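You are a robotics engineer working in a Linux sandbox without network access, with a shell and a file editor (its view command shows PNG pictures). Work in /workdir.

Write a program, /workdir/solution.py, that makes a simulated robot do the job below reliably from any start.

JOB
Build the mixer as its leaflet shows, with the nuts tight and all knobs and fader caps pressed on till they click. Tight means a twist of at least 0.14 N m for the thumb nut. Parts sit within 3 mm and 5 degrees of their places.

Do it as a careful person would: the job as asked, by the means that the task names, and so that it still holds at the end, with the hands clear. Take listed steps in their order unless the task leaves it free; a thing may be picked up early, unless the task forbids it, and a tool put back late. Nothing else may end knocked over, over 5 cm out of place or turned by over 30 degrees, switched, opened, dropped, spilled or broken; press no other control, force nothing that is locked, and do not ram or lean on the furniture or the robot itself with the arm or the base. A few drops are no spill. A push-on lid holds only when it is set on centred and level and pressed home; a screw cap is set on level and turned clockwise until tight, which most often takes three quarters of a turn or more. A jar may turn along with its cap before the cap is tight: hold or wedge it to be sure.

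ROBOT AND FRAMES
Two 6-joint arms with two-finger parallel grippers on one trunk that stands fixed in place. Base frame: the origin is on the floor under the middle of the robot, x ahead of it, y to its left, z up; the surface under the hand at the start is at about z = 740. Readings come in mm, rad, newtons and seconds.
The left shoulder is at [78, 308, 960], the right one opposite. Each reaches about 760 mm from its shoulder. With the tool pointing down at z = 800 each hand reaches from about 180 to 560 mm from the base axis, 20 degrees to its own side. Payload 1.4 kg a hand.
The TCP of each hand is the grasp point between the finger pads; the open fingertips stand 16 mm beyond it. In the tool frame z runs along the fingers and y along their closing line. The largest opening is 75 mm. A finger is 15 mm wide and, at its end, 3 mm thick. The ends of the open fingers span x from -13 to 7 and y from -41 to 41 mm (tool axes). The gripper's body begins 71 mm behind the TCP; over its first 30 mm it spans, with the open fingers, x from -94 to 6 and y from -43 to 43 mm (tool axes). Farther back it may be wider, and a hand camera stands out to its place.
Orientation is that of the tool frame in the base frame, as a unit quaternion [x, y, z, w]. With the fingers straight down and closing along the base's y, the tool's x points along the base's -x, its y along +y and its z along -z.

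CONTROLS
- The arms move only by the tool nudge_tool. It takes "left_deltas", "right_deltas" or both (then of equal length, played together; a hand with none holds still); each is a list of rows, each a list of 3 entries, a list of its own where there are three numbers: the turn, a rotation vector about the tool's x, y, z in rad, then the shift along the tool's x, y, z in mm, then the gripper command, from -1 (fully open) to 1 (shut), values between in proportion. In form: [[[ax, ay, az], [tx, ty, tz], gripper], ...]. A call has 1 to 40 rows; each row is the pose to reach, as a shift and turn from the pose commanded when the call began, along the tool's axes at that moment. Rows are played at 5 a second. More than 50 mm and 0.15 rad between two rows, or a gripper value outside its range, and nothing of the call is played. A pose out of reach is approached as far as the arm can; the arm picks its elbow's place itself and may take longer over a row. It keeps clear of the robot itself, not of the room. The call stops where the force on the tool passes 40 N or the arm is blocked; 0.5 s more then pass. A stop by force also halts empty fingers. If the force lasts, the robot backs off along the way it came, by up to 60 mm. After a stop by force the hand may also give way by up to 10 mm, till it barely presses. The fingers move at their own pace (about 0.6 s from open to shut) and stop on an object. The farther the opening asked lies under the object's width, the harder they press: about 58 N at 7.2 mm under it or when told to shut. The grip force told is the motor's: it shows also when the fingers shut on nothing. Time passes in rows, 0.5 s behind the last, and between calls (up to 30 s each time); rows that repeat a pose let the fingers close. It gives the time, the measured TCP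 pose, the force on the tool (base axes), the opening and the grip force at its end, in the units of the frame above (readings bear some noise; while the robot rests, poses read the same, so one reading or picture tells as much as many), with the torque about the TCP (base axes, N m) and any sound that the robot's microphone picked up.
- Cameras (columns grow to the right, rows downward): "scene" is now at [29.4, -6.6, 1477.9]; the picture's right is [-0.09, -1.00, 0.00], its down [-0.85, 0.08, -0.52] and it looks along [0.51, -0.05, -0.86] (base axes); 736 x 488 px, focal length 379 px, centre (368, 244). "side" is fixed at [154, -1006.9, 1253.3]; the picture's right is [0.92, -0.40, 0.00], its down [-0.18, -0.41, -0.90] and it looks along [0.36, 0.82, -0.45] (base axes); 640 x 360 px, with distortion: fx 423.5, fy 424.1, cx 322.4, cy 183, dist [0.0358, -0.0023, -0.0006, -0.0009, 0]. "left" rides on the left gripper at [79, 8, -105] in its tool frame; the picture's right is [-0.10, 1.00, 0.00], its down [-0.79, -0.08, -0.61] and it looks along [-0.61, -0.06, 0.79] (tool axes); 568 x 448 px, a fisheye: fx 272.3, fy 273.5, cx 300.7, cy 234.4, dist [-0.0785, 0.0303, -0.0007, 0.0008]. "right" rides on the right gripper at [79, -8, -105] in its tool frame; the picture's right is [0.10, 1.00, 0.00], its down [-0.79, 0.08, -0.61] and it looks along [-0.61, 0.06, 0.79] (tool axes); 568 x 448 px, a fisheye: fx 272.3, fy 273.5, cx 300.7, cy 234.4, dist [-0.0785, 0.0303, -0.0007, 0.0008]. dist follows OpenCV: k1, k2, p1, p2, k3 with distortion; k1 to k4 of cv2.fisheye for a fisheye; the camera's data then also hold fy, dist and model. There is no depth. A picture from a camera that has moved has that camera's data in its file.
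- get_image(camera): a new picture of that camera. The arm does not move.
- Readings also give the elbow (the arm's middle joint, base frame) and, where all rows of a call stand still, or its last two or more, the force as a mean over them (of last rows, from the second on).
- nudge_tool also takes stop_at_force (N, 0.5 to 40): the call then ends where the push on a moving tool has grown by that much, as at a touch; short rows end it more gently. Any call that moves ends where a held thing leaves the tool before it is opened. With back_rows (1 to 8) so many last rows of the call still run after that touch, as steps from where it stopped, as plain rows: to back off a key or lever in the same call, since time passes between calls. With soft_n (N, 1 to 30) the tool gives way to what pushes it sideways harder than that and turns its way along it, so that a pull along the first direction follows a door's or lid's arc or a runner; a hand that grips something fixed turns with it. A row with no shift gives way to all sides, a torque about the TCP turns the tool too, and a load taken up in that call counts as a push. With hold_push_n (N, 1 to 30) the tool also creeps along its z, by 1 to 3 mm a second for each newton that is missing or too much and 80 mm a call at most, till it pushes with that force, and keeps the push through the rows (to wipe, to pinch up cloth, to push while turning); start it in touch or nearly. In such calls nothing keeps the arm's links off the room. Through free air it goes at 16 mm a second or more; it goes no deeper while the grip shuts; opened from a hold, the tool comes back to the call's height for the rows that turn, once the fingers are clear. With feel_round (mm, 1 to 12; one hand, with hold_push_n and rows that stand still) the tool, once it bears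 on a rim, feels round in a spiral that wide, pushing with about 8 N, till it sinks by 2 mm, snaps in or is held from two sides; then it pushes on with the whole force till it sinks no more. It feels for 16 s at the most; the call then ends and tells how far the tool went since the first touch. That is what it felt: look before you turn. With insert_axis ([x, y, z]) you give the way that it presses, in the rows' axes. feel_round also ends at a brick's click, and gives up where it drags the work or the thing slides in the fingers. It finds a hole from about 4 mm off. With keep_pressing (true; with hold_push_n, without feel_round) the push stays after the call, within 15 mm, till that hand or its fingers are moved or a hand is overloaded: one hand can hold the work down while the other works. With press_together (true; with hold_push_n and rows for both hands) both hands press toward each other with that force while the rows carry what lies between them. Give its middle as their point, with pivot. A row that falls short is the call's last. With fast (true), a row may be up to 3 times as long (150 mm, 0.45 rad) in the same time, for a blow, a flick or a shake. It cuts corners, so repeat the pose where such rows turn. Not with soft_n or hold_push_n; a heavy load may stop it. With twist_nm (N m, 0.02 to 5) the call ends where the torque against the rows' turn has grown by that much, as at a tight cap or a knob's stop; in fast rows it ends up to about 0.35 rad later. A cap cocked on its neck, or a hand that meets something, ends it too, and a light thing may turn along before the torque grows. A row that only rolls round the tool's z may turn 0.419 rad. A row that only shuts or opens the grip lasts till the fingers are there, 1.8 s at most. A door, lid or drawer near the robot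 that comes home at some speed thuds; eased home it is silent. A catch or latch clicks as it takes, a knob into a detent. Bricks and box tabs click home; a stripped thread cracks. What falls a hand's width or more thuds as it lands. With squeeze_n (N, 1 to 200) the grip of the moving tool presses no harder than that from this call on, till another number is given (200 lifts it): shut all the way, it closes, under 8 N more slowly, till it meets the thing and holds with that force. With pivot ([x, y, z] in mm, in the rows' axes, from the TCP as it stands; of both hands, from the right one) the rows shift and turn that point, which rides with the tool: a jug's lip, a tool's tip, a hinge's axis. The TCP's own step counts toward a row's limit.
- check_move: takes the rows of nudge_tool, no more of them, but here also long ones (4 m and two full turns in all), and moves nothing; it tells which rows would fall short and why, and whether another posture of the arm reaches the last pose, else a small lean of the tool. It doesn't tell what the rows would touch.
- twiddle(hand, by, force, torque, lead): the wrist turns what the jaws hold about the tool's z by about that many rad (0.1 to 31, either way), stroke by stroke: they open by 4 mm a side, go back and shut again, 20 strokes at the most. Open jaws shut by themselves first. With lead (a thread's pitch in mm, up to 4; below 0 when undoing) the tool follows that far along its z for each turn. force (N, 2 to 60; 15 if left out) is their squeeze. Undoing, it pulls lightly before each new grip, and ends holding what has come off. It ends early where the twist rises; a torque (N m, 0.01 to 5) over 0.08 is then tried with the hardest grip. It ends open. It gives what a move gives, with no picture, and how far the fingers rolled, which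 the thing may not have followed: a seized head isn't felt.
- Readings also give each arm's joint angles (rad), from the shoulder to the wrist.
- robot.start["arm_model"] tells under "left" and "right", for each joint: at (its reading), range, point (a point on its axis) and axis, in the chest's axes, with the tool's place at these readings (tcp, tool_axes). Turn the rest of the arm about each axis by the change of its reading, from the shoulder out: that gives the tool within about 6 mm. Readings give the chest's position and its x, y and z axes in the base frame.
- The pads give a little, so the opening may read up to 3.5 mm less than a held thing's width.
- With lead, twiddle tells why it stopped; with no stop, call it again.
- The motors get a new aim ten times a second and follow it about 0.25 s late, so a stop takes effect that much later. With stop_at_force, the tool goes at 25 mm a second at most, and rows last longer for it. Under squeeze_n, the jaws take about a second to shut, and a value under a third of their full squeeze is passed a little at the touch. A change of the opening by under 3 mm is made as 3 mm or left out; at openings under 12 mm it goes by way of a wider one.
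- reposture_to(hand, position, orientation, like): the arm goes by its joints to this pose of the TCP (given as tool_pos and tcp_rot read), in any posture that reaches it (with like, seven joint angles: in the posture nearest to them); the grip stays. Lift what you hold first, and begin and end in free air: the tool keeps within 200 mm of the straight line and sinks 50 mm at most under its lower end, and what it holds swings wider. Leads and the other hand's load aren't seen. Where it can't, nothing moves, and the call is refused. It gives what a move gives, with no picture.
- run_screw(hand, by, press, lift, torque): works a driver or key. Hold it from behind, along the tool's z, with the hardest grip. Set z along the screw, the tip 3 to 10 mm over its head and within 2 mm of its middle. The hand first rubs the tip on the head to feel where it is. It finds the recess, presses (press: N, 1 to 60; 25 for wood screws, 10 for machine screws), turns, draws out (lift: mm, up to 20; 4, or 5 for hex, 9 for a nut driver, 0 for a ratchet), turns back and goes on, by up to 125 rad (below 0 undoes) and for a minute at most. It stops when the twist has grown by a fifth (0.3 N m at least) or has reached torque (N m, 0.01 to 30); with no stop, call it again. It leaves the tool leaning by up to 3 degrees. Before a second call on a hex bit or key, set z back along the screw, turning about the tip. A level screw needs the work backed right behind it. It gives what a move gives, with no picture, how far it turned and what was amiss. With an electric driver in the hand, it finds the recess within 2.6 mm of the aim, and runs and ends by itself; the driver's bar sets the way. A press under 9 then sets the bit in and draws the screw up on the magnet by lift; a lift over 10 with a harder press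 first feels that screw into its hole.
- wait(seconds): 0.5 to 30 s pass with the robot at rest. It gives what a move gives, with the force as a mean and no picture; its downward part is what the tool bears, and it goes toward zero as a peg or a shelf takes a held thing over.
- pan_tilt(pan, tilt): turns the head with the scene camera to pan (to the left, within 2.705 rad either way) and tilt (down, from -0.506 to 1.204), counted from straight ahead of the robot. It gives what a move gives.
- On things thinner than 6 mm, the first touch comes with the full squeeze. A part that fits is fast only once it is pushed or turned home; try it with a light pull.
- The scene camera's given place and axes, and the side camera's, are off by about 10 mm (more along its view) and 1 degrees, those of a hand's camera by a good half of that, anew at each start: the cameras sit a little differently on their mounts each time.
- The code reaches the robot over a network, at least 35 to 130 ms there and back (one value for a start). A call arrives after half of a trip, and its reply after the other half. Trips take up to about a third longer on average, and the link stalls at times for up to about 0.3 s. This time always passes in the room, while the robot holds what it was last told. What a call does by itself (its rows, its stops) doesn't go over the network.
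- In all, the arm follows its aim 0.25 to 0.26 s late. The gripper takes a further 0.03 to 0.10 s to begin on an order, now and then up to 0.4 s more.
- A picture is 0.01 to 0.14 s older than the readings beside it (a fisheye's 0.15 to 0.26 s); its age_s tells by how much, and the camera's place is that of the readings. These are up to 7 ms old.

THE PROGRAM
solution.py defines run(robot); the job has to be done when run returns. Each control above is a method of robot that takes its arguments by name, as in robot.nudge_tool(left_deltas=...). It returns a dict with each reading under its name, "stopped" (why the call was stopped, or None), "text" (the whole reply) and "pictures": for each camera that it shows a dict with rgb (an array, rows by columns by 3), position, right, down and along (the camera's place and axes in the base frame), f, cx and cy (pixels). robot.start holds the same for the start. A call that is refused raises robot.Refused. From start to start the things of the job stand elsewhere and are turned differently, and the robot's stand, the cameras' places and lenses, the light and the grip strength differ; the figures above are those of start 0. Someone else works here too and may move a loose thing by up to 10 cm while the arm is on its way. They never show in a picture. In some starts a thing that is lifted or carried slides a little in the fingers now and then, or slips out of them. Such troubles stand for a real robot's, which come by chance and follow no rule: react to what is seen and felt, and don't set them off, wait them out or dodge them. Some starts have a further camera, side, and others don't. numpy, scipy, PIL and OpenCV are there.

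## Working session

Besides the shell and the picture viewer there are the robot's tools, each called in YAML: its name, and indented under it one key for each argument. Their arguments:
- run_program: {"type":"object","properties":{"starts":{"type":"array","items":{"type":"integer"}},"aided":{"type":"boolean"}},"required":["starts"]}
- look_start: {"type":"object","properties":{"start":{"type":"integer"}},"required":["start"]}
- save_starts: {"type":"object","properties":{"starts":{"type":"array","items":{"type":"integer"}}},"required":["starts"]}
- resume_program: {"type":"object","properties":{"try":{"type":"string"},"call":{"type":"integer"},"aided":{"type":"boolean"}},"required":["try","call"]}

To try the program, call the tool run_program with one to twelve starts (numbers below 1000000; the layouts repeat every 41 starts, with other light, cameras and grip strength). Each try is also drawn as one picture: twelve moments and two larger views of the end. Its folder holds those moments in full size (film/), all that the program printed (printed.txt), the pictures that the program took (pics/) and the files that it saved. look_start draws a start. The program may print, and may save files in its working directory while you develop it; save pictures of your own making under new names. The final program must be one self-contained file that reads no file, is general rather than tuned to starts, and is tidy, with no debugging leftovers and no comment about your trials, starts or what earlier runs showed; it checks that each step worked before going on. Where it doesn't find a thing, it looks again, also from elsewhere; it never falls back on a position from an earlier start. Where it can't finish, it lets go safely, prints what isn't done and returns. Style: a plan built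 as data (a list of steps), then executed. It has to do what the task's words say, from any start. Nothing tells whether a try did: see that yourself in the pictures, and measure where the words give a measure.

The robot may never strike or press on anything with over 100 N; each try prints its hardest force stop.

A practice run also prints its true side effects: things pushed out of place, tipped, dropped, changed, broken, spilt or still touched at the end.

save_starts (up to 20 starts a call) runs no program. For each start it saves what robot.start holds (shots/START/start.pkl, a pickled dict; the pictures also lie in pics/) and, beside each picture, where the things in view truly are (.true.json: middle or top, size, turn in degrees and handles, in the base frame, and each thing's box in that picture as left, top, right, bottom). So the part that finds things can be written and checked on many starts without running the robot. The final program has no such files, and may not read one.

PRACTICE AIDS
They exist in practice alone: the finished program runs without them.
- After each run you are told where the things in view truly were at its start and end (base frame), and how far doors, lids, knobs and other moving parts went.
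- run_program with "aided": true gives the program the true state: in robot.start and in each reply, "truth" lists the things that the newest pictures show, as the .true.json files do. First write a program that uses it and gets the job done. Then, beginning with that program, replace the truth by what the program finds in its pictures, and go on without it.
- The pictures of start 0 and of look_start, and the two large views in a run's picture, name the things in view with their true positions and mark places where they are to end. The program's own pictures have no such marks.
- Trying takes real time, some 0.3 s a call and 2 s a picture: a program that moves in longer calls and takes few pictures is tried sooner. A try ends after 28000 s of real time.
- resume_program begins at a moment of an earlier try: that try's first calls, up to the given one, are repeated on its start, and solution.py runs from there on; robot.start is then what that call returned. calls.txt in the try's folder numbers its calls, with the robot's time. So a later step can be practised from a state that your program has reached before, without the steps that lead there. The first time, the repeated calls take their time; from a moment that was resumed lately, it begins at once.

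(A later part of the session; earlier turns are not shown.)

```bash
cd /workdir; cat src/a_geometry.py src/b_vision.py src/c_models.py
```

```text
"""Builds the kit mixer: cards, faceplate, thumb nuts, knobs and fader caps.

Lengths are in mm and angles in rad. Poses are 4 x 4 matrices in the robot's base frame unless a
name says otherwise. The hand cameras fit outline models of the parts to their pictures; the same
fits calibrate the arms, and every grasp and fit is steered and checked by them.
"""
import copy
import itertools

import cv2
import numpy as np
from numpy.linalg import inv, norm
from scipy.spatial.transform import Rotation

TABLE = 740.0
UP = np.array([0.0, 0.0, 1.0])
DEG = np.pi / 180


class Trouble(Exception):
    """A step did not work."""


# ---------------------------------------------------------------- geometry

def pose(turn=np.eye(3), place=(0, 0, 0)):
    T = np.eye(4)
    T[:3, :3], T[:3, 3] = turn, place
    return T


def shift(x=0.0, y=0.0, z=0.0):
    return pose(place=(x, y, z))


def rotation(vector):
    return Rotation.from_rotvec(vector).as_matrix()


def rotation_vector(R):
    return Rotation.from_matrix(R[..., :3, :3]).as_rotvec()


def about_z(angle):
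    c, s = np.cos(angle), np.sin(angle)
    return np.array([[c, -s, 0], [s, c, 0], [0, 0, 1.0]])


def on_table(x, y, yaw=0.0):
    return pose(about_z(yaw), (x, y, TABLE))


def yaw_of(T):
    return np.arctan2(T[1, 0] - T[0, 1], T[0, 0] + T[1, 1])


def lean_of(T):
    return np.arccos(np.clip(T[2, 2], -1, 1))


def levelled(T):
    return pose(about_z(yaw_of(T)), T[:3, 3])


def wrap(angle, period=2 * np.pi):
    return (angle + period / 2) % period - period / 2


def apply(T, points):
    return np.asarray(points, float) @ T[:3, :3].T + T[:3, 3]


def twist(x):
    return pose(rotation(x[:3]), x[3:])


def untwist(T):
    return np.r_[rotation_vector(T), T[:3, 3]]


def gap_between(A, B):
    """The turn and shift, along the base's axes, that take pose A to pose B."""
    return np.r_[rotation_vector(B[:3, :3] @ A[:3, :3].T), B[:3, 3] - A[:3, 3]]


def moved(T, gap):
    return pose(rotation(gap[:3]) @ T[:3, :3], T[:3, 3] + gap[3:])


def hand_pose(place, yaw, tilt):
    """Fingers down, leaning by tilt so that they point towards yaw, and closing level across it."""
    return pose(about_z(yaw) @ rotation([0, -tilt, 0]) @ np.diag([-1.0, 1, -1]), place)


def backed(T, distance):
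    """A tool pose drawn back as steeply upwards as its fingers can leave what lies between them."""
    way = UP - T[2, 1] * T[:3, 1]
    return shift(*(distance * way / norm(way))) @ T


# ---------------------------------------------------------------- kinematics

ARM_BASE = np.array([60.0, 300.0, 960.0])
SHOULDER_AHEAD, UPPER_ARM, FOREARM, FOREARM_BEND, WRIST_LINK = 20.0, 264.0, 252.25, 0.2402, 74.0
TCP_FROM_WRIST = np.array([44.0, 0.0, 166.3])
JOINT_LOW = np.array([-2.4, -1.4, 0.75, -1.44, 0.2, -1.93])
JOINT_HIGH = np.array([2.4, 1.9, 2.8, 1.44, 2.94, 1.93])


def forward(q, side):
    """The tool pose at joint angles q and its Jacobian (turn, shift). side: 1 left, -1 right."""
    across = np.array([-np.sin(q[0]), np.cos(q[0]), 0])
    out = np.cross(across, UP)
    pitches = np.cumsum(q[1:4]) - [0, FOREARM_BEND, 0]
    links = np.outer(np.sin(pitches), out) + np.outer(np.cos(pitches), UP)
    base = ARM_BASE * [1, side, 1]
    points = np.cumsum([base, SHOULDER_AHEAD * out, *(links * [[UPPER_ARM], [FOREARM], [WRIST_LINK]]), 0 * UP], 0)
    hinge = np.cross(across, links[2])
    z = np.cos(q[4]) * across + np.sin(q[4]) * links[2]
    x = np.cos(q[5]) * hinge + np.sin(q[5]) * np.cross(z, hinge)
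    R = np.c_[x, np.cross(z, x), z]
    tcp = points[-1] + R @ TCP_FROM_WRIST
    axes = np.array([UP, across, across, across, hinge, z])
    return pose(R, tcp), np.vstack([axes.T, np.cross(axes, tcp - points).T])


def backward(T, side):
    """Joint angles for one tool pose or many; out of reach the elbow's angle falls below its bend."""
    x, z = T[..., :3, 0], T[..., :3, 2]
    wrist = T[..., :3, 3] - T[..., :3, :3] @ TCP_FROM_WRIST - ARM_BASE * [1, side, 1]
    swing = np.arctan2(wrist[..., 1], wrist[..., 0])
    c, s = np.cos(swing), np.sin(swing)
    pitch = np.arctan2(z[..., 0] * c + z[..., 1] * s, z[..., 2]) % (2 * np.pi)
    hinge = np.stack([np.cos(pitch) * c, np.cos(pitch) * s, -np.sin(pitch)], -1)
    roll = np.arctan2((x * np.cross(z, hinge)).sum(-1), (x * hinge).sum(-1))
    out = norm(wrist[..., :2], axis=-1) - SHOULDER_AHEAD - WRIST_LINK * np.sin(pitch)
    up = wrist[..., 2] - WRIST_LINK * np.cos(pitch)
    cosine = (out ** 2 + up ** 2 - UPPER_ARM ** 2 - FOREARM ** 2) / (2 * UPPER_ARM * FOREARM)
    bend = np.arccos(np.clip(cosine, -1, 1))
    shoulder = np.arctan2(out, up) - np.arctan2(FOREARM * np.sin(bend), UPPER_ARM + FOREARM * np.cos(bend))
    elbow = bend + FOREARM_BEND
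    return np.stack([swing, shoulder, elbow - np.maximum(cosine - 1, 0), pitch - shoulder - elbow,
                     np.arccos(np.clip(z[..., 1] * c - z[..., 0] * s, -1, 1)), roll], -1)


def ease(T, side):
    """How far (rad) the joints stay inside their comfortable ranges at a tool pose; below 0 outside."""
    q = backward(np.asarray(T), side)
    return np.minimum(q - JOINT_LOW, JOINT_HIGH - q).min(-1)


# ---------------------------------------------------------------- pictures and outline fitting

ANY = (-1, -1, -1)
OPPONENT = np.array([[0.4, 0.55, 0.25], [0.95, -1.05, 0.1], [0.45, 0.45, -0.9]])
BODY_ROW = 325  # the gripper's body fills a hand camera's picture from this row on


class Picture:
    """A camera's picture with its lens model. Points are in the camera's own frame."""

    def __init__(self, data):
        self.rgb = np.asarray(data["rgb"])
        axes = Rotation.from_matrix(np.array([data["right"], data["down"], data["along"]]).T)
        self.pose = pose(axes.as_matrix(), data["position"])
        self.focal = np.array([data["f"], data.get("fy", data["f"])])
        self.centre = np.array([data["cx"], data["cy"]])
        self.fisheye = data["dist"] if data.get("model") == "fisheye" else None
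        self.slopes = {}

    def stretch(self, angle):
        return np.polyval([*self.fisheye[::-1], 1], angle ** 2)

    def project(self, points):
        if self.fisheye is None:
            return points[..., :2] / points[..., 2:] * self.focal + self.centre
        radius = norm(points[..., :2], axis=-1) + 1e-9
        angle = np.minimum(np.arctan2(radius, points[..., 2]), 1.6)
        return points[..., :2] * (angle * self.stretch(angle) / radius)[..., None] * self.focal + self.centre

    def rays(self, pixels):
        flat = (np.asarray(pixels, float) - self.centre) / self.focal
        radius = norm(flat, axis=-1) + 1e-9
        angle = np.arctan(radius)
        if self.fisheye is not None:
            for _ in range(8):
                angle = radius / self.stretch(angle)
        return np.concatenate([flat * (np.sin(angle) / radius)[..., None], np.cos(angle)[..., None]], -1)

    def shows(self, pixels, rim=5):
        rows, columns = self.rgb.shape[:2]
        if self.fisheye is None:
            return ((pixels > rim) & (pixels < [columns - 1 - rim, rows - 1 - rim])).all(-1)
        inside = ((pixels > rim) & (pixels < [columns - 1 - rim, BODY_ROW])).all(-1)
        return inside & (norm((pixels - self.centre) / self.focal, axis=-1) < 0.98)

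    def colours(self, pixels):
        pixels = pixels.astype(np.float32)
        return cv2.remap(self.rgb, pixels[..., 0], pixels[..., 1], cv2.INTER_LINEAR).astype(float)

    def gradients(self, blur):
        if blur not in self.slopes:
            smooth = cv2.GaussianBlur(self.rgb.astype(np.float32), (0, 0), blur)
            level = cv2.GaussianBlur(smooth.mean(2), (0, 0), 3)[..., None]
            gain = (130 / (level + 30)) ** 0.7 * blur / 8
            smooth = smooth @ OPPONENT.T.astype(np.float32)
            self.slopes[blur] = [cv2.Sobel(smooth, cv2.CV_32F, *way) * gain for way in ((1, 0), (0, 1))]
        return self.slopes[blur]


class Solid:
    """A convex body between two matching polygons. flat: a mark on a surface; vivid: known by its hue alone."""

    def __init__(self, lower, upper, top, side=None, tracked=True, flat=False, vivid=False):
        V = self.corners = np.vstack([lower, upper]).astype(float)
        n = len(lower)
        i, j = np.arange(n), (np.arange(n) + 1) % n
        self.middle = V.mean(0)
        self.radius = norm(V - self.middle, axis=1).max()
        normals = np.vstack([np.cross(V[j + n] - V[i], V[i + n] - V[j]), np.cross(V[1] - V[0], V[2] - V[1]),
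                             np.cross(V[n + 1] - V[n], V[n + 2] - V[n + 1])])
        faces = np.vstack([(V[i] + V[j] + V[i + n] + V[j + n]) / 4, V[:n].mean(0), V[n:].mean(0)])
        outward = np.sign(((faces - self.middle) * normals).sum(1))
        self.normals = normals * (outward / norm(normals, axis=1))[:, None]
        self.offsets = (self.normals * faces).sum(1)
        edges = np.vstack([np.c_[i + n, j + n, i, 0 * i + n + 1], np.c_[i, j, i, 0 * i + n], np.c_[j, j + n, i, j]])
        self.edges = edges[:n] if flat else edges  # two corners and two faces each
        self.sharp = (self.normals[self.edges[:, 2]] * self.normals[self.edges[:, 3]]).sum(1) < 0.6
        side = np.multiply(top, 0.62) if side is None else side
        self.colours = np.where((self.normals[:, 2] > 0.6)[:, None] | flat, top, side).astype(float)
        self.tracked, self.vivid = tracked, vivid

    def at(self, T):
        other = copy.copy(self)
        other.corners, other.middle, other.normals = apply(T, self.corners), apply(T, self.middle), self.normals @ T[:3, :3].T
        other.offsets = self.offsets + other.normals @ T[:3, 3]
        return other


def box(xs, ys, zs, *colours, **options):
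    ring = [(xs[0], ys[0]), (xs[1], ys[0]), (xs[1], ys[1]), (xs[0], ys[1])]
    return Solid(*([(x, y, z) for x, y in ring] for z in zs), *colours, **options)


def around(middle, half):
    return middle - half, middle + half


def cylinder(x, y, radius, zs, *colours, sides=16, **options):
    angles = np.arange(sides) * 2 * np.pi / sides
    ring = np.c_[np.cos(angles), np.sin(angles)] * 2 / (1 + np.cos(np.pi / sides))
    rings = (np.c_[ring * r + (x, y), np.full(sides, z)] for r, z in zip(np.broadcast_to(radius, 2), zs))
    return Solid(*rings, *colours, **options)


def cast(scene, rays):
    """Colour, index and distance of the solid that each ray meets. scene: (solids, pose) pairs."""
    colour, index, depth = np.full((len(rays), 3), -1.0), np.full(len(rays), -1), np.full(len(rays), np.inf)
    count = itertools.count()
    for solids, T in scene:
        eye, ways = -T[:3, 3] @ T[:3, :3], rays @ T[:3, :3]
        for solid, k in zip(solids, count):
            sight = solid.middle - eye
            tangent = sight @ sight - solid.radius ** 2
            near = np.nonzero(ways @ sight > (np.sqrt(tangent) if tangent > 0 else -np.inf))[0]
            if len(near):
                slope = ways[near] @ solid.normals.T
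                reach = (solid.offsets - solid.normals @ eye) / np.where(abs(slope) < 1e-9, 1e-9, slope)
                entries = np.where(slope <= -1e-9, reach, -np.inf)
                entry, leave = entries.max(1), np.where(slope > -1e-9, reach, np.inf).min(1)
                hit = (0 < entry) & (entry < leave) & (entry < depth[near])
                near = near[hit]
                colour[near], index[near], depth[near] = solid.colours[entries.argmax(1)[hit]], k, entry[hit]
    return colour, index, depth


class Outline:
    """The visible edge points of a model, with their normals and colour steps in a picture."""

    def __init__(self, picture, solids, T, others=(), spacing=4.0):
        self.picture = picture
        eye = -T[:3, 3] @ T[:3, :3]
        ends, owner = [], []
        for k, solid in enumerate(solids):
            if solid.tracked:
                a, b = (solid.normals @ eye > solid.offsets)[solid.edges[:, 2:]].T
                ends.append(solid.corners[solid.edges[(a != b) | (a & b & solid.sharp), :2]])
                owner += [k] * len(ends[-1])
        ends = np.vstack(ends)
        lengths = norm(np.diff(picture.project(apply(T, ends)), axis=1)[:, 0], axis=1)
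        counts = np.minimum(lengths / spacing + np.arange(len(ends)) * 0.618 % 1, 60).astype(int)
        edge = np.repeat(np.arange(len(ends)), counts)
        part = (np.arange(len(edge)) - (np.cumsum(counts) - counts)[edge] + 0.5) / counts[edge]
        along = (ends[:, 1] - ends[:, 0])[edge]
        self.points, self.owner = ends[edge, 0] + part[:, None] * along, np.array(owner, int)[edge]
        self.pixels = picture.project(apply(T, self.points))
        along = picture.project(apply(T, self.points + along * 1e-3)) - self.pixels
        self.normals = along[:, ::-1] * [-1, 1] / (norm(along, axis=1)[:, None] + 1e-12)
        self.steps, self.vivid = np.zeros_like(self.points), np.array([solid.vivid for solid in solids])[self.owner]
        self.keep(picture.shows(self.pixels))
        beside = np.vstack([self.pixels + 0.6 * self.normals, self.pixels - 0.6 * self.normals])
        colour, index, depth = (np.array(np.split(a, 2)) for a in cast([(solids, T), *others], picture.rays(beside)))
        own = index == self.owner
        in_front = np.where(own, np.inf, depth).min(0) > norm(apply(T, self.points), axis=1) - 6
        unknown = colour[..., 0] < 0
        steps = (colour[0] - colour[1]) @ OPPONENT.T
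        sizes = norm(steps, axis=1)
        steps[self.vivid, 0] = 0
        self.steps = np.where(unknown.any(0)[:, None], 0, steps / (norm(steps, axis=1)[:, None] + 1e-9))
        self.keep(own.any(0) & in_front & (unknown.any(0) | (sizes > 22)) & ~(unknown.all(0) & own.all(0)))

    def __len__(self):
        return len(self.points)

    def keep(self, which):
        for name in ("points", "owner", "pixels", "normals", "steps", "vivid"):
            setattr(self, name, getattr(self, name)[which])

    def response(self, offsets, blur):
        """How strongly the picture shows each point's edge at the given pixel offsets from it."""
        at = (self.pixels[:, None] + offsets).astype(np.float32)
        gx, gy = (cv2.remap(g, at[..., 0], at[..., 1], cv2.INTER_CUBIC if blur < 1 else cv2.INTER_LINEAR)
                  for g in self.picture.gradients(blur))
        nx, ny = self.normals.T[..., None, None].astype(np.float32)
        across, along = gx * nx + gy * ny, gy * nx - gx * ny
        size = norm(across, axis=-1)
        terms = across * self.steps[:, None].astype(np.float32)
        hue = terms[..., 1] + terms[..., 2]
        expected = hue + np.where(self.vivid[:, None], np.minimum(0.7 * abs(across[..., 0]), 2 * hue), terms[..., 0])
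        match = np.where(self.steps.any(1)[:, None], expected, 0.7 * size)
        return match * np.clip(match / (np.hypot(size, 1.5 * norm(along, axis=-1)) + 1e-3), 0, 1)

    def nearest_edges(self, reach):
        """For each point the offset of the best edge along its normal, and a weight for it."""
        way = np.arange(-reach - 0.5, reach + 0.51, 0.5)
        offsets, aside = way[:, None] * self.normals[:, None], 0.8 * self.normals[:, None, ::-1] * [1, -1]
        r = sum(self.response(offsets + s * aside, 0.8 if reach < 6 else 1.2) for s in (-1, 1)) / 2
        mid = r[:, 1:-1]
        peaks = (mid >= r[:, :-2]) & (mid > r[:, 2:]) & (mid > 2.2)
        merit = peaks * mid / (mid + 6) * np.exp(-0.7 * (way[1:-1] / reach) ** 2)
        best = merit.argmax(1)
        a, b, c = (r[np.arange(len(r)), best + k] for k in range(3))
        between = 0.25 * np.clip((a - c) / np.minimum(a - 2 * b + c, -1e-6), -1, 1)
        return way[best + 1] + between, (merit.max(1) > 0) * b / (b + 6)

    def jacobian(self, T, normals):
        """Pixel shifts along the normals for a small turn and shift of the model in its own frame."""
        points = apply(T, self.points)
        pixels = self.picture.project(points)
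        slopes = np.stack([((self.picture.project(points + 0.01 * axis) - pixels) * normals).sum(1) * 100
                           for axis in T[:3, :3].T], 1)
        return np.c_[np.cross(self.points, slopes), slopes]


class Fit:
    """A model drawn onto a picture's edges, from `start`, and held near `guess` by `spread`."""

    def __init__(self, picture, solids, guess, spread, others=(), start=None, reaches=(10, 6, 4, 2.5, 2), spacing=4.0):
        self.pose, self.quality, self.merit = guess if start is None else start, 0.0, 0.0
        prior = np.diag(np.asarray(spread, float) ** -2)
        for reach in reaches:
            outline = Outline(picture, solids, self.pose, others, spacing)
            if len(outline) < 8:
                return
            offsets, strength = outline.nearest_edges(reach)
            A, away, x = outline.jacobian(self.pose, outline.normals), untwist(inv(guess) @ self.pose), np.zeros(6)
            for limit in np.geomspace(reach * 1.3, max(reach * 0.4, 1.3), 6):
                weights = strength * np.clip(1 - ((offsets - A @ x) / limit) ** 2, 0, 1) ** 2 / (reach * 0.35) ** 2
                self.information = A.T @ (A * weights[:, None]) + prior
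                x = np.linalg.solve(self.information, A.T @ (weights * offsets) - prior @ away)
            self.pose = self.pose @ twist(x)
        self.outline, self.found = outline, (strength > 0) & (abs(offsets - A @ x) < 1)
        self.quality = self.found.mean()
        self.merit = self.quality * len(outline) ** 0.3


def likely_poses(picture, solids, T, others, slide, roll, zoom, count):
    """Poses near T whose outlines match best when slid (px), rolled and zoomed in the picture."""
    outline = Outline(picture, solids, T, others, 5.0)
    if len(outline) < 8:
        return []
    outline.keep(np.random.default_rng(0).permutation(len(outline))[:300])
    n, step, middle = len(outline), 2.5, outline.pixels.mean(0)
    spokes = outline.pixels - middle
    size = norm(spokes, axis=1).max()
    half, pad = int(slide / step) + 1, int(size * np.hypot(roll, zoom) / step) + 2
    line = np.arange(-half - pad, half + pad + 1) * step
    r = outline.response(np.stack(np.meshgrid(line, line), -1).reshape(-1, 2), 1.6).reshape(n, len(line), -1)
    windows = np.lib.stride_tricks.sliding_window_view(r / (r + 6), (2 * half + 1,) * 2, axis=(1, 2))
    trials = []
    for angle, scale in itertools.product(*(np.arange(-int(v * size / 4), int(v * size / 4) + 1) * 4 / size
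                                            for v in (roll, zoom))):
        warped = (1 + scale) * spokes @ about_z(angle)[:2, :2]
        column, row = (np.round((warped - spokes) / step).astype(int) + pad).T
        scores = windows[np.arange(n), row, column].sum(0)
        best = np.array(np.unravel_index(scores.argmax(), scores.shape))
        trials.append((scores.max(), middle + warped + step * (best[::-1] - half)))
    chosen, poses = [], []
    for _, pixels in sorted(trials, key=lambda trial: -trial[0]):
        if len(chosen) < count and all(norm(pixels - other, axis=1).mean() > 5 for other in chosen):
            chosen.append(pixels)
            X, damping = T, np.diag(np.array([0.01, 0.01, 0.05, 30, 30, 30]) ** -2)
            for _ in range(3):
                A = np.vstack([outline.jacobian(X, axis) for axis in np.eye(2)])
                miss = (pixels - picture.project(apply(X, outline.points))).T.ravel()
                X = X @ twist(np.linalg.solve(A.T @ A / n + damping, A.T @ miss / n))
            poses.append(X)
    return poses


def locate(picture, solids, guess, spread, others=(), slide=40, roll=6 * DEG, zoom=0.08, count=3):
    """The best fit of a model whose pose in the camera's frame is roughly known."""
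    starts = [guess] + likely_poses(picture, solids, guess, others, slide, roll, zoom, count)
    return max((Fit(picture, solids, guess, spread, others, start) for start in starts), key=lambda fit: fit.merit)


# ---------------------------------------------------------------- the kit and the fingers
# The mixer's frame has x towards the MAIN side, y towards the GAIN row and z up from its foot.

COLUMNS = (-69, -23, 23, 69)  # CH1, CH2, CH3, MAIN
GAIN_ROW, TONE_ROW, MAIN_ROW, FADER_ROW = 52, 14, -36, -38
STUDS = [(x, y) for x in (-111, 111) for y in (-76, 76)]
RACK_SLOTS = (-66, -22, 22, 66)
RACK_FLOOR, CASE_FLOOR, PLATE_FOOT, PLATE_TOP, STUD_TOP, SHAFT_TOP, LEVER_TOP = 6.0, 8.0, 49.0, 50.5, 60.5, 68.0, 63.0
HANDLE_X, HANDLE_Z = 111.0, 31.0
SIGNS = (-1, 1)
CREAM = (225, 215, 190)
GROUND = [box((-900, 900), (-900, 900), (-20, 0), (112, 130, 145), tracked=False)]
PLATE_GROUND = [box((-900, 900), (-900, 900), (-20, 0), CREAM, tracked=False)]


def card_model(main, x=0.0, z=0.0):
    board = ((200, 75, 65), (125, 38, 25)) if main else ((70, 125, 75), (40, 58, 25))
    solids = [box(around(x, 1.26), (-72, 72), (z, z + 35.7), *board)]
    solids += [box(around(x, 2.4), (s * 72, s * 80), (z, z + 37.7), (62, 60, 60), (38, 35, 35)) for s in SIGNS]
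    for y in (GAIN_ROW, MAIN_ROW if main else TONE_ROW):
        solids += [box(around(x, 5.85), around(y, 6.9), (z + 26.6, z + 39.5), (55, 90, 95), (40, 58, 52)),
                   cylinder(x, y, 2.5, (z + 39.5, z + 60), (170, 165, 160), (125, 115, 105), sides=10)]
    if not main:
        solids += [box(around(x, 4.7), around(FADER_ROW, 31.9), (z + 28.6, z + 39.7), ANY),
                   box(around(x, 1.2), around(FADER_ROW, 4), (z + 39.7, z + 55), ANY)]
    return solids


def rack_model():
    solids = [box((-88.2, 88.2), (-83.1, 83.1), (0, RACK_FLOOR), (155, 115, 75))]
    for a, b in zip((-89.5, *RACK_SLOTS), (*RACK_SLOTS, 89.5)):
        solids += [box((a + 1.6, b - 1.6), around(s * 64, 4.9), (RACK_FLOOR, 26), (190, 140, 90), (110, 70, 35))
                   for s in SIGNS]
    return solids


def case_model():
    wall, red = ((80, 80, 82), (48, 48, 50)), (175, 50, 40)
    solids = [box((-122, 122), (-86, 86), (2, CASE_FLOOR), (35, 105, 55))]
    for s in SIGNS:
        solids += [box((-126.7, 126.7), (s * 85.9, s * 89.5), (2, PLATE_FOOT), *wall),
                   box((s * 122, s * 126.7), (-86, 86), (2, PLATE_FOOT), *wall),
                   box((s * 126.7, s * 137.1), (-90.7, 90.7), (2, 48.2), (125, 85, 60))]
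        for x in COLUMNS:
            main = x == COLUMNS[-1]
            solids.append(box(around(x + s * 4.7, 1.75), (-29.6, 29.6), (CASE_FLOOR, 12.8), red if main else (40, 40, 40)))
            solids += [box(around(x + s * 6.2, 1.6), around(end * 78.9, 7.2), (CASE_FLOOR, 42.3), red if main else (200, 195, 175))
                       for end in SIGNS]
    for x, y in STUDS:
        solids += [cylinder(x, y, 5.5, (CASE_FLOOR, PLATE_FOOT), (170, 170, 170), ANY, sides=6, tracked=False),
                   cylinder(x, y, 1.9, (PLATE_FOOT, STUD_TOP), ANY, sides=8)]
    return solids


def plate_model(z=0.0, hole=(85, 100, 110)):
    face = (z + 1.5, z + 1.52)
    solids = [box((-125, 125), (-90, 90), (z, face[0]), CREAM, CREAM)]
    for x in COLUMNS:
        main = x == COLUMNS[-1]
        solids += [cylinder(x, y, 4.35, face, hole, flat=True) for y in (GAIN_ROW, MAIN_ROW if main else TONE_ROW)]
        if not main:
            solids.append(box(around(x, 2.7), around(FADER_ROW, 28), face, hole, flat=True))
    solids += [cylinder(x, y, 3.4, face, hole, flat=True) for x, y in STUDS]
    for k, lamp in enumerate([(170, 60, 50), (200, 160, 60)] + [(75, 130, 70)] * 4):
        solids += [box(around(x, 3.1), around(23.1 - 5.83 * k, 1.6), face, lamp, flat=True) for x in (64, 74)]
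    for x in (-HANDLE_X, HANDLE_X):
        solids += [cylinder(x, y, 5, (face[0], z + 30), ANY, sides=6, tracked=False) for y in (-32, 32)]
        solids.append(box(around(x, 4), (-36, 36), around(z + HANDLE_Z, 4), ANY, tracked=False))
    return solids


def round_model(profile, colour, vivid=True):
    """A turned part from its (radius, height) steps."""
    return [cylinder(0, 0, *zip(a, b), colour, colour, sides=20, vivid=vivid) for a, b in zip(profile, profile[1:])]


KNOB = ((8.5, 0), (8.5, 15.6), (7.1, 18))
PART_MODELS = {
    "nut": round_model(((7, 0), (9.4, 3.7), (9.4, 11.3), (3, 13)), (150, 115, 30))
    + [cylinder(0, 0, 2.5, (13, 13.02), (40, 28, 8), flat=True)],
    "red": round_model(KNOB, (140, 30, 28)),
    "blue": round_model(KNOB, (35, 65, 140)),
    "yellow": round_model(KNOB, (160, 125, 20)),
    "black": round_model(((14, 0), (14, 15.6), (12.6, 18)), (30, 30, 32), vivid=False),
    "cap": [box((-6.6, 6.6), (-11.9, 11.9), (0, 12.4), (215, 205, 195), (85, 85, 85)),
            box((-6.4, 6.4), (-0.6, 0.6), (12.4, 12.42), (60, 55, 50), flat=True)],
}


class Seat:
    """The place of a nut, knob or cap on the mixer, and the pin (stud, shaft or lever) that takes it."""

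    def __init__(self, kind, x, y):
        foot, top = {"nut": (PLATE_TOP, STUD_TOP), "cap": (52.5, LEVER_TOP)}.get(kind, (52.0, SHAFT_TOP))
        self.kind, self.home, self.top = kind, shift(x, y, foot), shift(x, y, top)


def closed_model():
    """What shows of the mixer once the faceplate is on."""
    solids = [box((-126.7, 126.7), (-89.5, 89.5), (2, PLATE_FOOT), (48, 48, 50), (48, 48, 50))]
    solids += [box((s * 126.7, s * 137.1), (-90.7, 90.7), (2, 48.2), (125, 85, 60)) for s in SIGNS]
    solids += [cylinder(x, y, 1.9, (PLATE_TOP, STUD_TOP), ANY, sides=8) for x, y in STUDS]
    for x in COLUMNS:
        main = x == COLUMNS[-1]
        solids += [cylinder(x, y, 2.5, (PLATE_TOP, SHAFT_TOP), (170, 165, 160), (125, 115, 105), sides=10)
                   for y in (GAIN_ROW, MAIN_ROW if main else TONE_ROW)]
        if not main:
            solids.append(box(around(x, 1.2), around(FADER_ROW, 4), (PLATE_TOP, LEVER_TOP), ANY))
    return solids + plate_model(PLATE_FOOT, (70, 65, 55))


# A finger's sections from tip to root, in the tool's frame: z, x from, x to, y from, y to.
FINGER = ((16, -4.7, 7.2, 0, 2.6), (-8.9, -24.8, 6.5, 0.3, 7.4), (-48, -65.8, 7.2, 4.2, 22.9), (-70, -80, 7, 4, 24))


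def finger_model(opening):
    solids = []
    for s in SIGNS:
        rings = [[(x, s * (opening / 2 + y), z) for x, y in ((x0, y0), (x1, y0), (x1, y1), (0.3 * x0 + 0.7 * x1, y1))]
                 for z, x0, x1, y0, y1 in FINGER]
        solids += [Solid(rings[k + 1], rings[k], (30, 30, 32), (30, 30, 32), tracked=k < 2) for k in range(3)]
    return solids
```

```bash
cd /workdir; cat src/d_rig.py src/e_views.py
```

```text
# ---------------------------------------------------------------- the robot

LOOSE = (0.2, 0.2, 0.2, 50, 50, 50)
FULL_OPENING = 75.0
CRUISE = 130.0  # the height over the table at which the TCP clears everything of the kit
TRIM_LIMIT = np.array([0.1, 0.1, 0.1, 15, 15, 15])
BACKDROP = ([box((-5e3, 5e3), (-5e3, 5e3), (900, 910), (120, 125, 130), (120, 125, 130), tracked=False)], np.eye(4))


class Calibration:
    """A Kalman filter for the errors of both arms' readings and the places of the large things."""

    ARM_SPREAD = np.array([0.03, 0.03, 0.04, 0.06, 0.04, 0.05, 0.002, 0.006, 0.012, 0.012, 0.004, 0.008])
    NOISE = np.diag([0.004, 0.004, 0.003, 1.2, 1.2, 1.0]) ** 2
    THINGS = ("case", "rack", "plate")

    def __init__(self):
        self.state = np.zeros(2 * len(self.ARM_SPREAD) + 3 * len(self.THINGS))
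        self.covariance = np.diag(np.r_[self.ARM_SPREAD, self.ARM_SPREAD, np.ones(3 * len(self.THINGS))] ** 2)
        for side in SIGNS:  # the fingertips are only some millimetres from where they are read
            self.update(self.effects(hand_pose((420, 200 * side, 850), 0, 0), side)[3:], np.zeros(3), 25 * np.eye(3))

    def update(self, H, surprise, noise):
        S = H @ self.covariance @ H.T + noise
        if surprise @ np.linalg.solve(S, surprise) > 60:
            return False
        gain = self.covariance @ H.T @ inv(S)
        self.state += gain @ surprise
        self.covariance -= gain @ S @ gain.T
        return True

    def slot(self, thing):
        first = 2 * len(self.ARM_SPREAD) + 3 * self.THINGS.index(thing)
        return slice(first, first + 3)

    def place(self, thing):
        return on_table(*self.state[self.slot(thing)])

    def put(self, thing, T, spread=30.0):
        slot = self.slot(thing)
        self.state[slot] = *T[:2, 3], yaw_of(T)
        self.covariance[slot], self.covariance[:, slot] = 0, 0
        self.covariance[slot, slot] = np.diag([spread, spread, spread / 200]) ** 2

    def loosen(self, thing, spread):
        slot = self.slot(thing)
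        self.covariance[slot, slot] += np.diag([spread, spread, spread / 150]) ** 2

    def effects(self, reading, side):
        """How joint offsets, sag under the arm's weight and a leaning base would move the tool."""
        q = backward(reading, side)
        J = forward(q, side)[1]
        lever = -(J[5] + np.cross(J[:3].T, reading[:3, :3] @ [-35, 0, -100])[:, 2]) / 100
        lever[1:3] += np.array([5.8 * np.sin(q[1]), 0]) + 1.8 * np.sin(q[1] + q[2] - FOREARM_BEND)
        arm = reading[:3, 3] - ARM_BASE * [1, side, 1]
        H, first = np.zeros((6, len(self.state))), len(self.ARM_SPREAD) * (side < 0)
        H[:, first:first + len(self.ARM_SPREAD)] = np.c_[J, (J * lever)[:, 1:5],
                                                         np.vstack([np.eye(3), np.cross(np.eye(3), arm).T])[:, :2]]
        return H

    def true_pose(self, reading, side):
        return moved(reading, self.effects(reading, side) @ self.state)

    def reading_for(self, T, side):
        reading = T
        for _ in range(4):
            reading = moved(T, -self.effects(reading, side) @ self.state)
        return reading

    def learn(self, thing, reading, side, thing_in_tool, height=0.0):
        """Takes in one sighting; says whether it agreed with what is known."""
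        place, slot = self.place(thing) @ shift(z=height), self.slot(thing)
        seen = place @ inv(thing_in_tool)
        surprise = gap_between(self.true_pose(reading, side), seen)
        H = self.effects(reading, side)
        H[3:5, slot][:, :2] = -np.eye(2)
        H[:, slot.stop - 1] = -np.r_[UP, np.cross(UP, seen[:3, 3] - place[:3, 3])]
        return self.update(H, surprise, self.NOISE)


class Load:
    """What a hand holds: its model, its pose in the tool's frame and the range of its width in the fingers."""

    def __init__(self, kind, solids, hold, least, most):
        self.kind, self.solids, self.pose, self.least, self.most = kind, solids, inv(hold), least, most


class Arm:
    """One arm with its gripper and camera. Its goals are true poses; `aim` is what it was last told."""

    def __init__(self, rig, name, side):
        self.rig, self.name, self.side = rig, name, side
        self.read(rig.robot.start)
        self.aim, self.width = self.reading, self.opening
        self.trim, self.table_tint, self.load = np.zeros(6), None, None
        self.tool_in_camera = inv(Picture(rig.robot.start["pictures"][name]).pose) @ self.reading

    def read(self, reply):
        turn, place = reply[self.name + "_tcp_rot"], reply[self.name + "_tool_pos"]
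        self.reading = pose(Rotation.from_quat(turn).as_matrix(), place)
        self.opening = reply[self.name + "_opening"]
        self.force = np.array(reply[self.name + "_wrist_force"])
        self.torque = np.array(reply[self.name + "_torque"])

    @property
    def pose(self):
        return self.rig.calibration.true_pose(self.reading, self.side)

    @property
    def camera(self):
        return self.pose @ inv(self.tool_in_camera)

    def aim_for(self, goal):
        return moved(self.rig.calibration.reading_for(goal, self.side), self.trim)

    def move(self, *goals, **options):
        return self.rig.move({self: goals}, **options)

    def settle(self, goal, within=0.8, turn=0.5 * DEG, tries=5, known=False):
        """Goes to a goal and takes out what friction and sag leave over. known: it was told to go there."""
        for k in range(tries):
            if k or not known:
                self.move(goal)
            miss = gap_between(self.pose, goal)
            if norm(miss[3:]) < within and norm(miss[:3]) < turn:
                break
            if k < tries - 1:
                self.trim = np.clip(self.trim + 0.8 * miss, -TRIM_LIMIT, TRIM_LIMIT)

    def drop_to(self, goal):
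        """Comes down to a goal from above, again and again until friction leaves the hand right there."""
        for _ in range(5):
            self.move(shift(z=8) @ goal, goal, step=4.1)
            miss = gap_between(self.pose, goal)
            self.trim = np.clip(self.trim + 0.8 * miss, -TRIM_LIMIT, TRIM_LIMIT)
            if norm(miss[3:5]) < 0.6 and abs(miss[5]) < 1.5:
                break

    def within_reach(self, T):
        """The pose T, drawn back towards the shoulder if the arm cannot take it with ease."""
        inward = ARM_BASE[:2] * [1, self.side] - T[:2, 3]
        for back in range(0, 160, 2):
            nearer = shift(*(inward * back / norm(inward))) @ T
            if ease(nearer, self.side) > 0:
                return nearer
        raise Trouble(f"the {self.name} arm does not reach")

    def raised(self, T, height=CRUISE):
        return self.within_reach(shift(z=max(0, TABLE + height - T[2, 3])) @ T)

    def way_to(self, goal, height=CRUISE, step=35):
        """Up, across by even turns of the joints, and down."""
        start, end = self.raised(self.pose, height), self.raised(goal, height)
        a, b = backward(start, self.side), backward(end, self.side)
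        count = int(max(norm(gap_between(start, end)[3:]) / step, abs(b - a).max() / 0.12)) + 1
        return [forward(a + (b - a) * k / count, self.side)[0] for k in range(count + 1)] + [goal]

    def follow(self, way, width=None, **options):
        if self.move(*way, width=width, **options)["stopped"]:
            raise Trouble(f"the {self.name} arm was stopped on its way")

    def travel(self, goal, width=None):
        self.follow(self.way_to(goal), width)

    def lower(self, goal):
        """Goes the last bit of the way gently, and gives up if the hand meets something."""
        self.move(goal, step=6, stop_at_force=20)
        if norm(gap_between(self.pose, goal)[3:]) > 4.5:
            self.move(goal, step=3, stop_at_force=12)
            if norm(gap_between(self.pose, goal)[3:]) > 4.5:
                raise Trouble(f"the {self.name} hand met something")
        self.settle(goal, 1.2, 1 * DEG, 2, known=True)

    def relax(self):
        """Takes the push off whatever the hand touches; the arm springs back by about 0.3 mm a newton."""
        for _ in range(3):
            self.move(shift(z=0.5 + 0.3 * max(self.force[2], 0)) @ self.pose, step=4, rest=2)
            if self.force[2] < 6:
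                break

    def rise(self, height=CRUISE):
        clear = self.within_reach(backed(self.pose, 24))
        self.move(clear, self.raised(clear, height), step=20)

    def grip(self, width, squeeze=200):
        return self.rig.play({self: [self.aim] * (7 if squeeze < 200 else 3)}, width, squeeze_n=squeeze)

    def picture(self):
        return self.rig.picture(self.name)

    def fingers(self):
        return finger_model(self.opening), self.tool_in_camera

    def carried(self):
        return [(self.load.solids, self.tool_in_camera @ self.load.pose)] if self.load else []

    def find_fingers(self, picture):
        """Learns from the fingers' outline how the camera really sits on the gripper."""
        fit = locate(picture, finger_model(self.opening), self.tool_in_camera, (0.008, 0.008, 0.008, 5, 5, 5),
                     [BACKDROP], slide=35, roll=0, zoom=0.12)
        if fit.quality > 0.7:
            self.tool_in_camera = fit.pose


class Rig:
    """The robot's controls, with both arms' readings kept up to date."""

    def __init__(self, robot):
        self.robot, self.calibration = robot, Calibration()
        self.left, self.right = self.arms = Arm(self, "left", 1), Arm(self, "right", -1)

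    def other(self, arm):
        return self.left if arm is self.right else self.right

    def call(self, control, **arguments):
        reply = getattr(self.robot, control)(**arguments)
        for arm in self.arms:
            arm.read(reply)
        return reply

    def check_loads(self, reply):
        for arm in self.arms:
            if arm.load and (arm.opening < arm.load.least or "left the tool" in (reply["stopped"] or "")):
                lost, arm.load = arm.load, None
                raise Trouble(f"the {lost.kind} slipped out of the {arm.name} hand")

    def picture(self, camera):
        return Picture(self.robot.get_image(camera=camera)["pictures"][camera])

    def move(self, routes, width=None, step=40.0, turn=0.14, rest=1, **options):
        """Takes each arm through its goals on straight lines, together; the grip changes on the way."""
        aims = {arm: [arm.aim] + [arm.aim_for(goal) for goal in goals] for arm, goals in routes.items()}
        paths = {arm: [] for arm in routes}
        for leg in range(min(map(len, routes.values()))):
            gaps = {arm: gap_between(*aims[arm][leg:leg + 2]) for arm in routes}
            count = int(max(max(norm(gap[:3]) / turn, norm(gap[3:]) / step) for gap in gaps.values())) + 1
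            for arm, gap in gaps.items():
                paths[arm] += [moved(aims[arm][leg], gap * (k + 1) / count) for k in range(count)]
        return self.play({arm: path + [aims[arm][-1]] * rest for arm, path in paths.items()}, width, **options)

    def drag(self, routes):
        """Follows routes against friction and makes up what the hands trail; says whether they were stopped."""
        stopped = self.move(routes, step=14, rest=3)["stopped"]
        lags = {arm: gap_between(arm.pose, goals[-1])[3:5] for arm, goals in routes.items()}
        if not stopped and max(map(norm, lags.values())) > 5:
            ends = {arm: [shift(*np.clip(lags[arm], -35, 35)) @ goals[-1]] for arm, goals in routes.items()}
            stopped = self.move(ends, step=10, rest=3)["stopped"]
        return bool(stopped)

    def play(self, paths, width=None, **options):
        for first in range(0, max(map(len, paths.values())), 40):
            rows = {}
            for arm, path in paths.items():
                widths = np.broadcast_to(arm.width if width is None else width, len(path))[first:first + 40]
                steps, arm.width = [untwist(inv(arm.aim) @ aim) for aim in path[first:first + 40]], widths[-1]
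                grips = np.clip(1 - 2 * widths / FULL_OPENING, -1, 1).tolist()
                rows[arm.name + "_deltas"] = [[s[:3].tolist(), s[3:].tolist(), grip] for s, grip in zip(steps, grips)]
            reply = self.call("nudge_tool", **rows, **options)
            if "out of reach" in reply["text"]:
                reply["stopped"] = reply["stopped"] or "out of reach"
            for arm, path in paths.items():
                arm.aim = arm.reading if reply["stopped"] else path[first:first + 40][-1]
            self.check_loads(reply)
            if reply["stopped"]:
                break
        return reply


# ---------------------------------------------------------------- what a hand camera sees on the table

CELL, GRID_CORNER = 2.5, np.array([100.0, -800.0])
GRID = GRID_CORNER + CELL * np.moveaxis(np.indices((350, 620)), 0, -1)
# Colours as they differ from the table's: the range of hue (degrees) and of strength, in log ratios.
TINTS = {"blue": (105, 165, 0.2, 9), "red": (-28, 10, 0.45, 9), "yellow": (-96, -54, 0.38, 9), "wood": (-62, -38, 0.4, 9),
         "green": (-165, -115, 0.35, 9), "pale": (-85, -25, 0.1, 0.4), "table": (-181, 181, -1, 0.075)}


def disc(radius):
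    return cv2.getStructuringElement(cv2.MORPH_ELLIPSE, (2 * int(radius / CELL) + 1,) * 2)


def cells(points):
    index = np.round((points[..., :2] - GRID_CORNER) / CELL).astype(int)
    return tuple(np.moveaxis(np.clip(index, 0, np.array(GRID.shape[:2]) - 1), -1, 0))


class Part:
    """A nut, knob or cap that stands loose on the table."""

    def __init__(self, kind, T, weight=1.0):
        self.kind, self.pose, self.weight = kind, T, weight

    @property
    def place(self):
        return self.pose[:2, 3]


class View:
    """A hand camera's picture, placed in the room by the newest calibration."""

    def __init__(self, arm):
        self.arm, self.picture = arm, arm.picture()
        self.reading, self.fingers, self.held = arm.reading, arm.fingers(), arm.carried()
        logs = np.log(cv2.GaussianBlur(self.picture.rgb.astype(np.float32), (0, 0), 0.8) + 10)
        self.light, tint = np.exp(logs.max(-1)), logs[..., ::2] - logs[..., 1:2]
        if arm.table_tint is None:
            tints = self.on_grid(np.dstack([tint, self.light]), 0, GRID[100:240:2, 120:520:2]).reshape(-1, 3)
            counts, *edges = np.histogram2d(*tints[tints[:, 2] > 55, :2].T, 30, [[-0.3, 0.06], [-0.12, 0.24]])
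            peak = np.unravel_index(cv2.GaussianBlur(counts, (0, 0), 1).argmax(), counts.shape)
            arm.table_tint = np.array([edge[k:k + 2].mean() for edge, k in zip(edges, peak)])
        self.tint = tint - arm.table_tint
        hue, strength = np.arctan2(self.tint[..., 1], self.tint[..., 0]) / DEG, norm(self.tint, axis=-1)
        self.masks = {name: (a < hue) & (hue < b) & (c < strength) & (strength < d) for name, (a, b, c, d) in TINTS.items()}
        self.masks["table"] &= self.light > 42
        self.masks["pale"] &= self.light > 100

    @property
    def tool(self):
        return self.arm.rig.calibration.true_pose(self.reading, self.arm.side)

    @property
    def camera(self):
        return self.tool @ inv(self.arm.tool_in_camera)

    def pixels_of(self, points):
        return self.picture.project(apply(inv(self.camera), points))

    def on_grid(self, image, height, grid=GRID):
        """An image of the picture's size, laid onto the level plane at a height over the table."""
        pixels = self.pixels_of(np.dstack([grid, np.full(grid.shape[:2], TABLE + height)]))
        pixels = np.where(self.picture.shows(pixels)[..., None], pixels, -9).astype(np.float32)
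        return cv2.remap(image.astype(np.float32), pixels[..., 0], pixels[..., 1], cv2.INTER_LINEAR)

    def covered(self, scene=()):
        """The pixels that show the fingers, something of the scene, or nothing of use."""
        pixels = np.moveaxis(np.indices(self.light.shape)[::-1, 1::3, 1::3], 0, -1)
        bodies = [self.fingers, *self.held] + [(solids, inv(self.camera) @ T) for solids, T in scene]
        hit = cast(bodies, self.picture.rays(pixels.reshape(-1, 2)))[1].reshape(pixels.shape[:2]) >= 0
        hit = (hit | ~self.picture.shows(pixels)).astype(np.uint8)
        return cv2.dilate(cv2.resize(hit, self.light.shape[::-1], interpolation=cv2.INTER_NEAREST), np.ones((3, 3))) > 0

    def best_rectangle(self, tint, half, height):
        """The score and pose of the rectangle on the table that a colour fills best."""
        inside, table = (self.on_grid(self.masks[name], height, GRID[::2, ::2]) for name in (tint, "table"))
        offsets = (np.moveaxis(np.indices((75, 75)), 0, -1) - 37) * 2 * CELL
        trials = []
        for yaw in np.arange(0, 180, 7.5) * DEG:
            beyond = (abs(offsets @ about_z(yaw)[:2, :2]) - half).max(-1)
            core, ring = (beyond < 0) * 1.0, ((beyond > 0) & (beyond < 25)) * 1.0
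            scores = sum(cv2.filter2D(image, -1, kernel, borderType=cv2.BORDER_CONSTANT)
                         for image, kernel in ((inside, core - 2 * ring), (table, 0.3 * ring - core))) / core.sum()
            trials.append((scores.max(), on_table(*GRID[::2, ::2].reshape(-1, 2)[scores.argmax()], yaw)))
        return max(trials, key=lambda trial: trial[0])

    def likeness(self, solids, T):
        """How well the picture's reds and greens agree with those of a model at T in the camera's frame."""
        pixels = np.moveaxis(np.indices(self.light.shape)[::-1, ::2, ::2], 0, -1).reshape(-1, 2)
        pixels = pixels[self.picture.shows(pixels)]
        colour, index, _ = cast([(solids, T), self.fingers, *self.held], self.picture.rays(pixels))
        own = (index >= 0) & (index < len(solids)) & (colour[:, 0] > 0)
        if own.sum() < 50:
            return 0.0
        redness = np.log((colour[own, 0] + 10) / (colour[own, 1] + 10))
        return np.corrcoef(redness, self.tint[pixels[own, 1], pixels[own, 0], 0])[0, 1]

    def fit_part(self, kind, T):
        """Fits a part that stands on the table near T."""
        spread = (1e-3, 1e-3, 0.5 if kind == "cap" else 1e-3, 20, 20, 0.5)
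        return Fit(self.picture, PART_MODELS[kind] + GROUND, inv(self.camera) @ T, spread, [self.fingers],
                   reaches=(5, 3, 2, 2), spacing=2.0)

    def find_part(self, kind, T):
        """The pose of a part that stands within a finger's width or two of T, or None."""
        camera, cap = self.camera, kind == "cap"
        solids = PART_MODELS[kind] + (GROUND if T[2, 3] < TABLE + 30 else PLATE_GROUND)

        def grounded(seen):
            ray = seen[:3, 3] + 9 * UP - camera[:3, 3]
            return pose(about_z(yaw_of(seen)), camera[:3, 3] + ray * (T[2, 3] + 9 - camera[2, 3]) / ray[2] - 9 * UP)

        starts = likely_poses(self.picture, solids, inv(camera) @ T, [self.fingers], 28, 20 * DEG * cap, 0, 4)
        fits = [Fit(self.picture, solids, inv(camera) @ grounded(near), (1e-3, 1e-3, 0.5 if cap else 1e-3, 20, 20, 6),
                    [self.fingers], reaches=(5, 3, 2, 2), spacing=2.0) for near in [T] + [camera @ start for start in starts]]
        fits = [fit for fit in fits if fit.quality > 0.55 and self.is_coloured_like(kind, fit.pose)]
        return grounded(camera @ max(fits, key=lambda fit: fit.merit).pose) if fits else None

    def is_coloured_like(self, kind, T):
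        """Whether the picture has a part's colour where that part would be at T in the camera's frame."""
        points = [(x, y, z) for x in (-5, 0, 5) for y in (-5, 0, 5) for z in (4, 8, 12)]
        pixels = self.picture.project(apply(T, points))
        rows, columns = np.round(pixels[self.picture.shows(pixels)]).astype(int).T[::-1]
        counts = {name: self.masks[name][rows, columns].sum() for name in ("red", "blue", "yellow")}
        own = "yellow" if kind == "nut" else kind
        return counts[own] > 8 if own in counts else max(counts.values()) < 6

    def has_hole(self, T):
        """Whether a yellow part at T is dark in the middle of its top, as a nut is."""
        angles = np.arange(12) * np.pi / 6
        ring = np.c_[np.cos(angles), np.sin(angles), 0 * angles]
        top = T[:3, 3] + 13.5 * UP
        middles = top + np.vstack([radius * ring for radius in (0.5, 1.5, 2.5)])
        dark = self.picture.colours(self.pixels_of(middles)[None])[0].sum(-1)
        rim = self.picture.colours(self.pixels_of(middles[dark.argmin()] + 4.5 * ring)[None])[0].sum(-1)
        return dark.min() < 0.7 * np.percentile(rim, 20)

    def parts(self, scene, table):
        """The loose parts in the picture. scene: the large things; table: the cells of the table's top."""
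        camera, free = self.camera, ~self.covered(scene)
        coloured = self.masks["red"] | self.masks["blue"] | self.masks["yellow"]
        plain = ~self.masks["table"] & ~cv2.dilate(coloured.astype(np.uint8), np.ones((5, 5))).astype(bool)
        found = []
        for tint, mask in [(name, self.masks[name]) for name in ("red", "blue", "yellow")] + [("plain", plain)]:
            mask = cv2.morphologyEx((mask & free).astype(np.uint8), cv2.MORPH_OPEN, np.ones((2, 2)))
            for contour in cv2.findContours(mask, cv2.RETR_CCOMP, cv2.CHAIN_APPROX_SIMPLE)[0]:
                if cv2.contourArea(contour) < 700:
                    cv2.drawContours(mask, [cv2.convexHull(contour) if tint == "yellow" else contour], -1, 1, -1)
            depth = cv2.GaussianBlur(cv2.distanceTransform(mask, cv2.DIST_L2, 5), (0, 0), 1)
            peaks = np.argwhere((depth > 2) & (depth == cv2.dilate(depth, np.ones((9, 9)))))
            for row, column in sorted(peaks, key=lambda peak: -depth[tuple(peak)]):
                ray = camera[:3, :3] @ self.picture.rays((column, row))
                distance = (TABLE + 8 - camera[2, 3]) / min(ray[2], -0.01)
                spot, scale = camera[:3, 3] + distance * ray, distance / self.picture.focal[0]
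                radius = (depth[row, column] + 0.8) * scale
                if distance > 620 or not 5 < radius < 20 or not table[cells(spot)]:
                    continue
                angles = np.arange(24) * np.pi / 12
                ring = (column, row) + np.c_[np.cos(angles), np.sin(angles)] * (radius + 10) / scale
                ring = np.round(ring[self.picture.shows(ring)]).astype(int).T[::-1]
                if self.masks["table"][tuple(ring)].sum() >= 9 and all(norm(p.place - spot[:2]) > 14 for p in found):
                    found += self.name_part(tint, radius, spot, distance)
        return found

    def name_part(self, tint, radius, spot, distance):
        """The part, if any, that fits a round blob of a tint."""
        if tint == "yellow":
            trials = [("nut", 0), ("yellow", 0)]
        elif tint == "plain":
            trials = [("black", 0)] if radius > 11.7 else [("cap", yaw * DEG) for yaw in range(0, 180, 30)]
        else:
            trials = [(tint, 0)]
        fits = [(kind, self.fit_part(kind, on_table(*spot[:2], yaw))) for kind, yaw in trials]
        if tint == "yellow":
            fits = fits[:1] if self.has_hole(self.camera @ fits[0][1].pose) else fits[1:]
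        kind, fit = max(fits, key=lambda named: named[1].merit)
        T = levelled(self.camera @ fit.pose)
        sure = fit.quality > (0.2 if kind == "nut" else 0.5)
        return [Part(kind, T, (0.5 + fit.quality / 2) * (300 / distance) ** 3)] if sure else []
```

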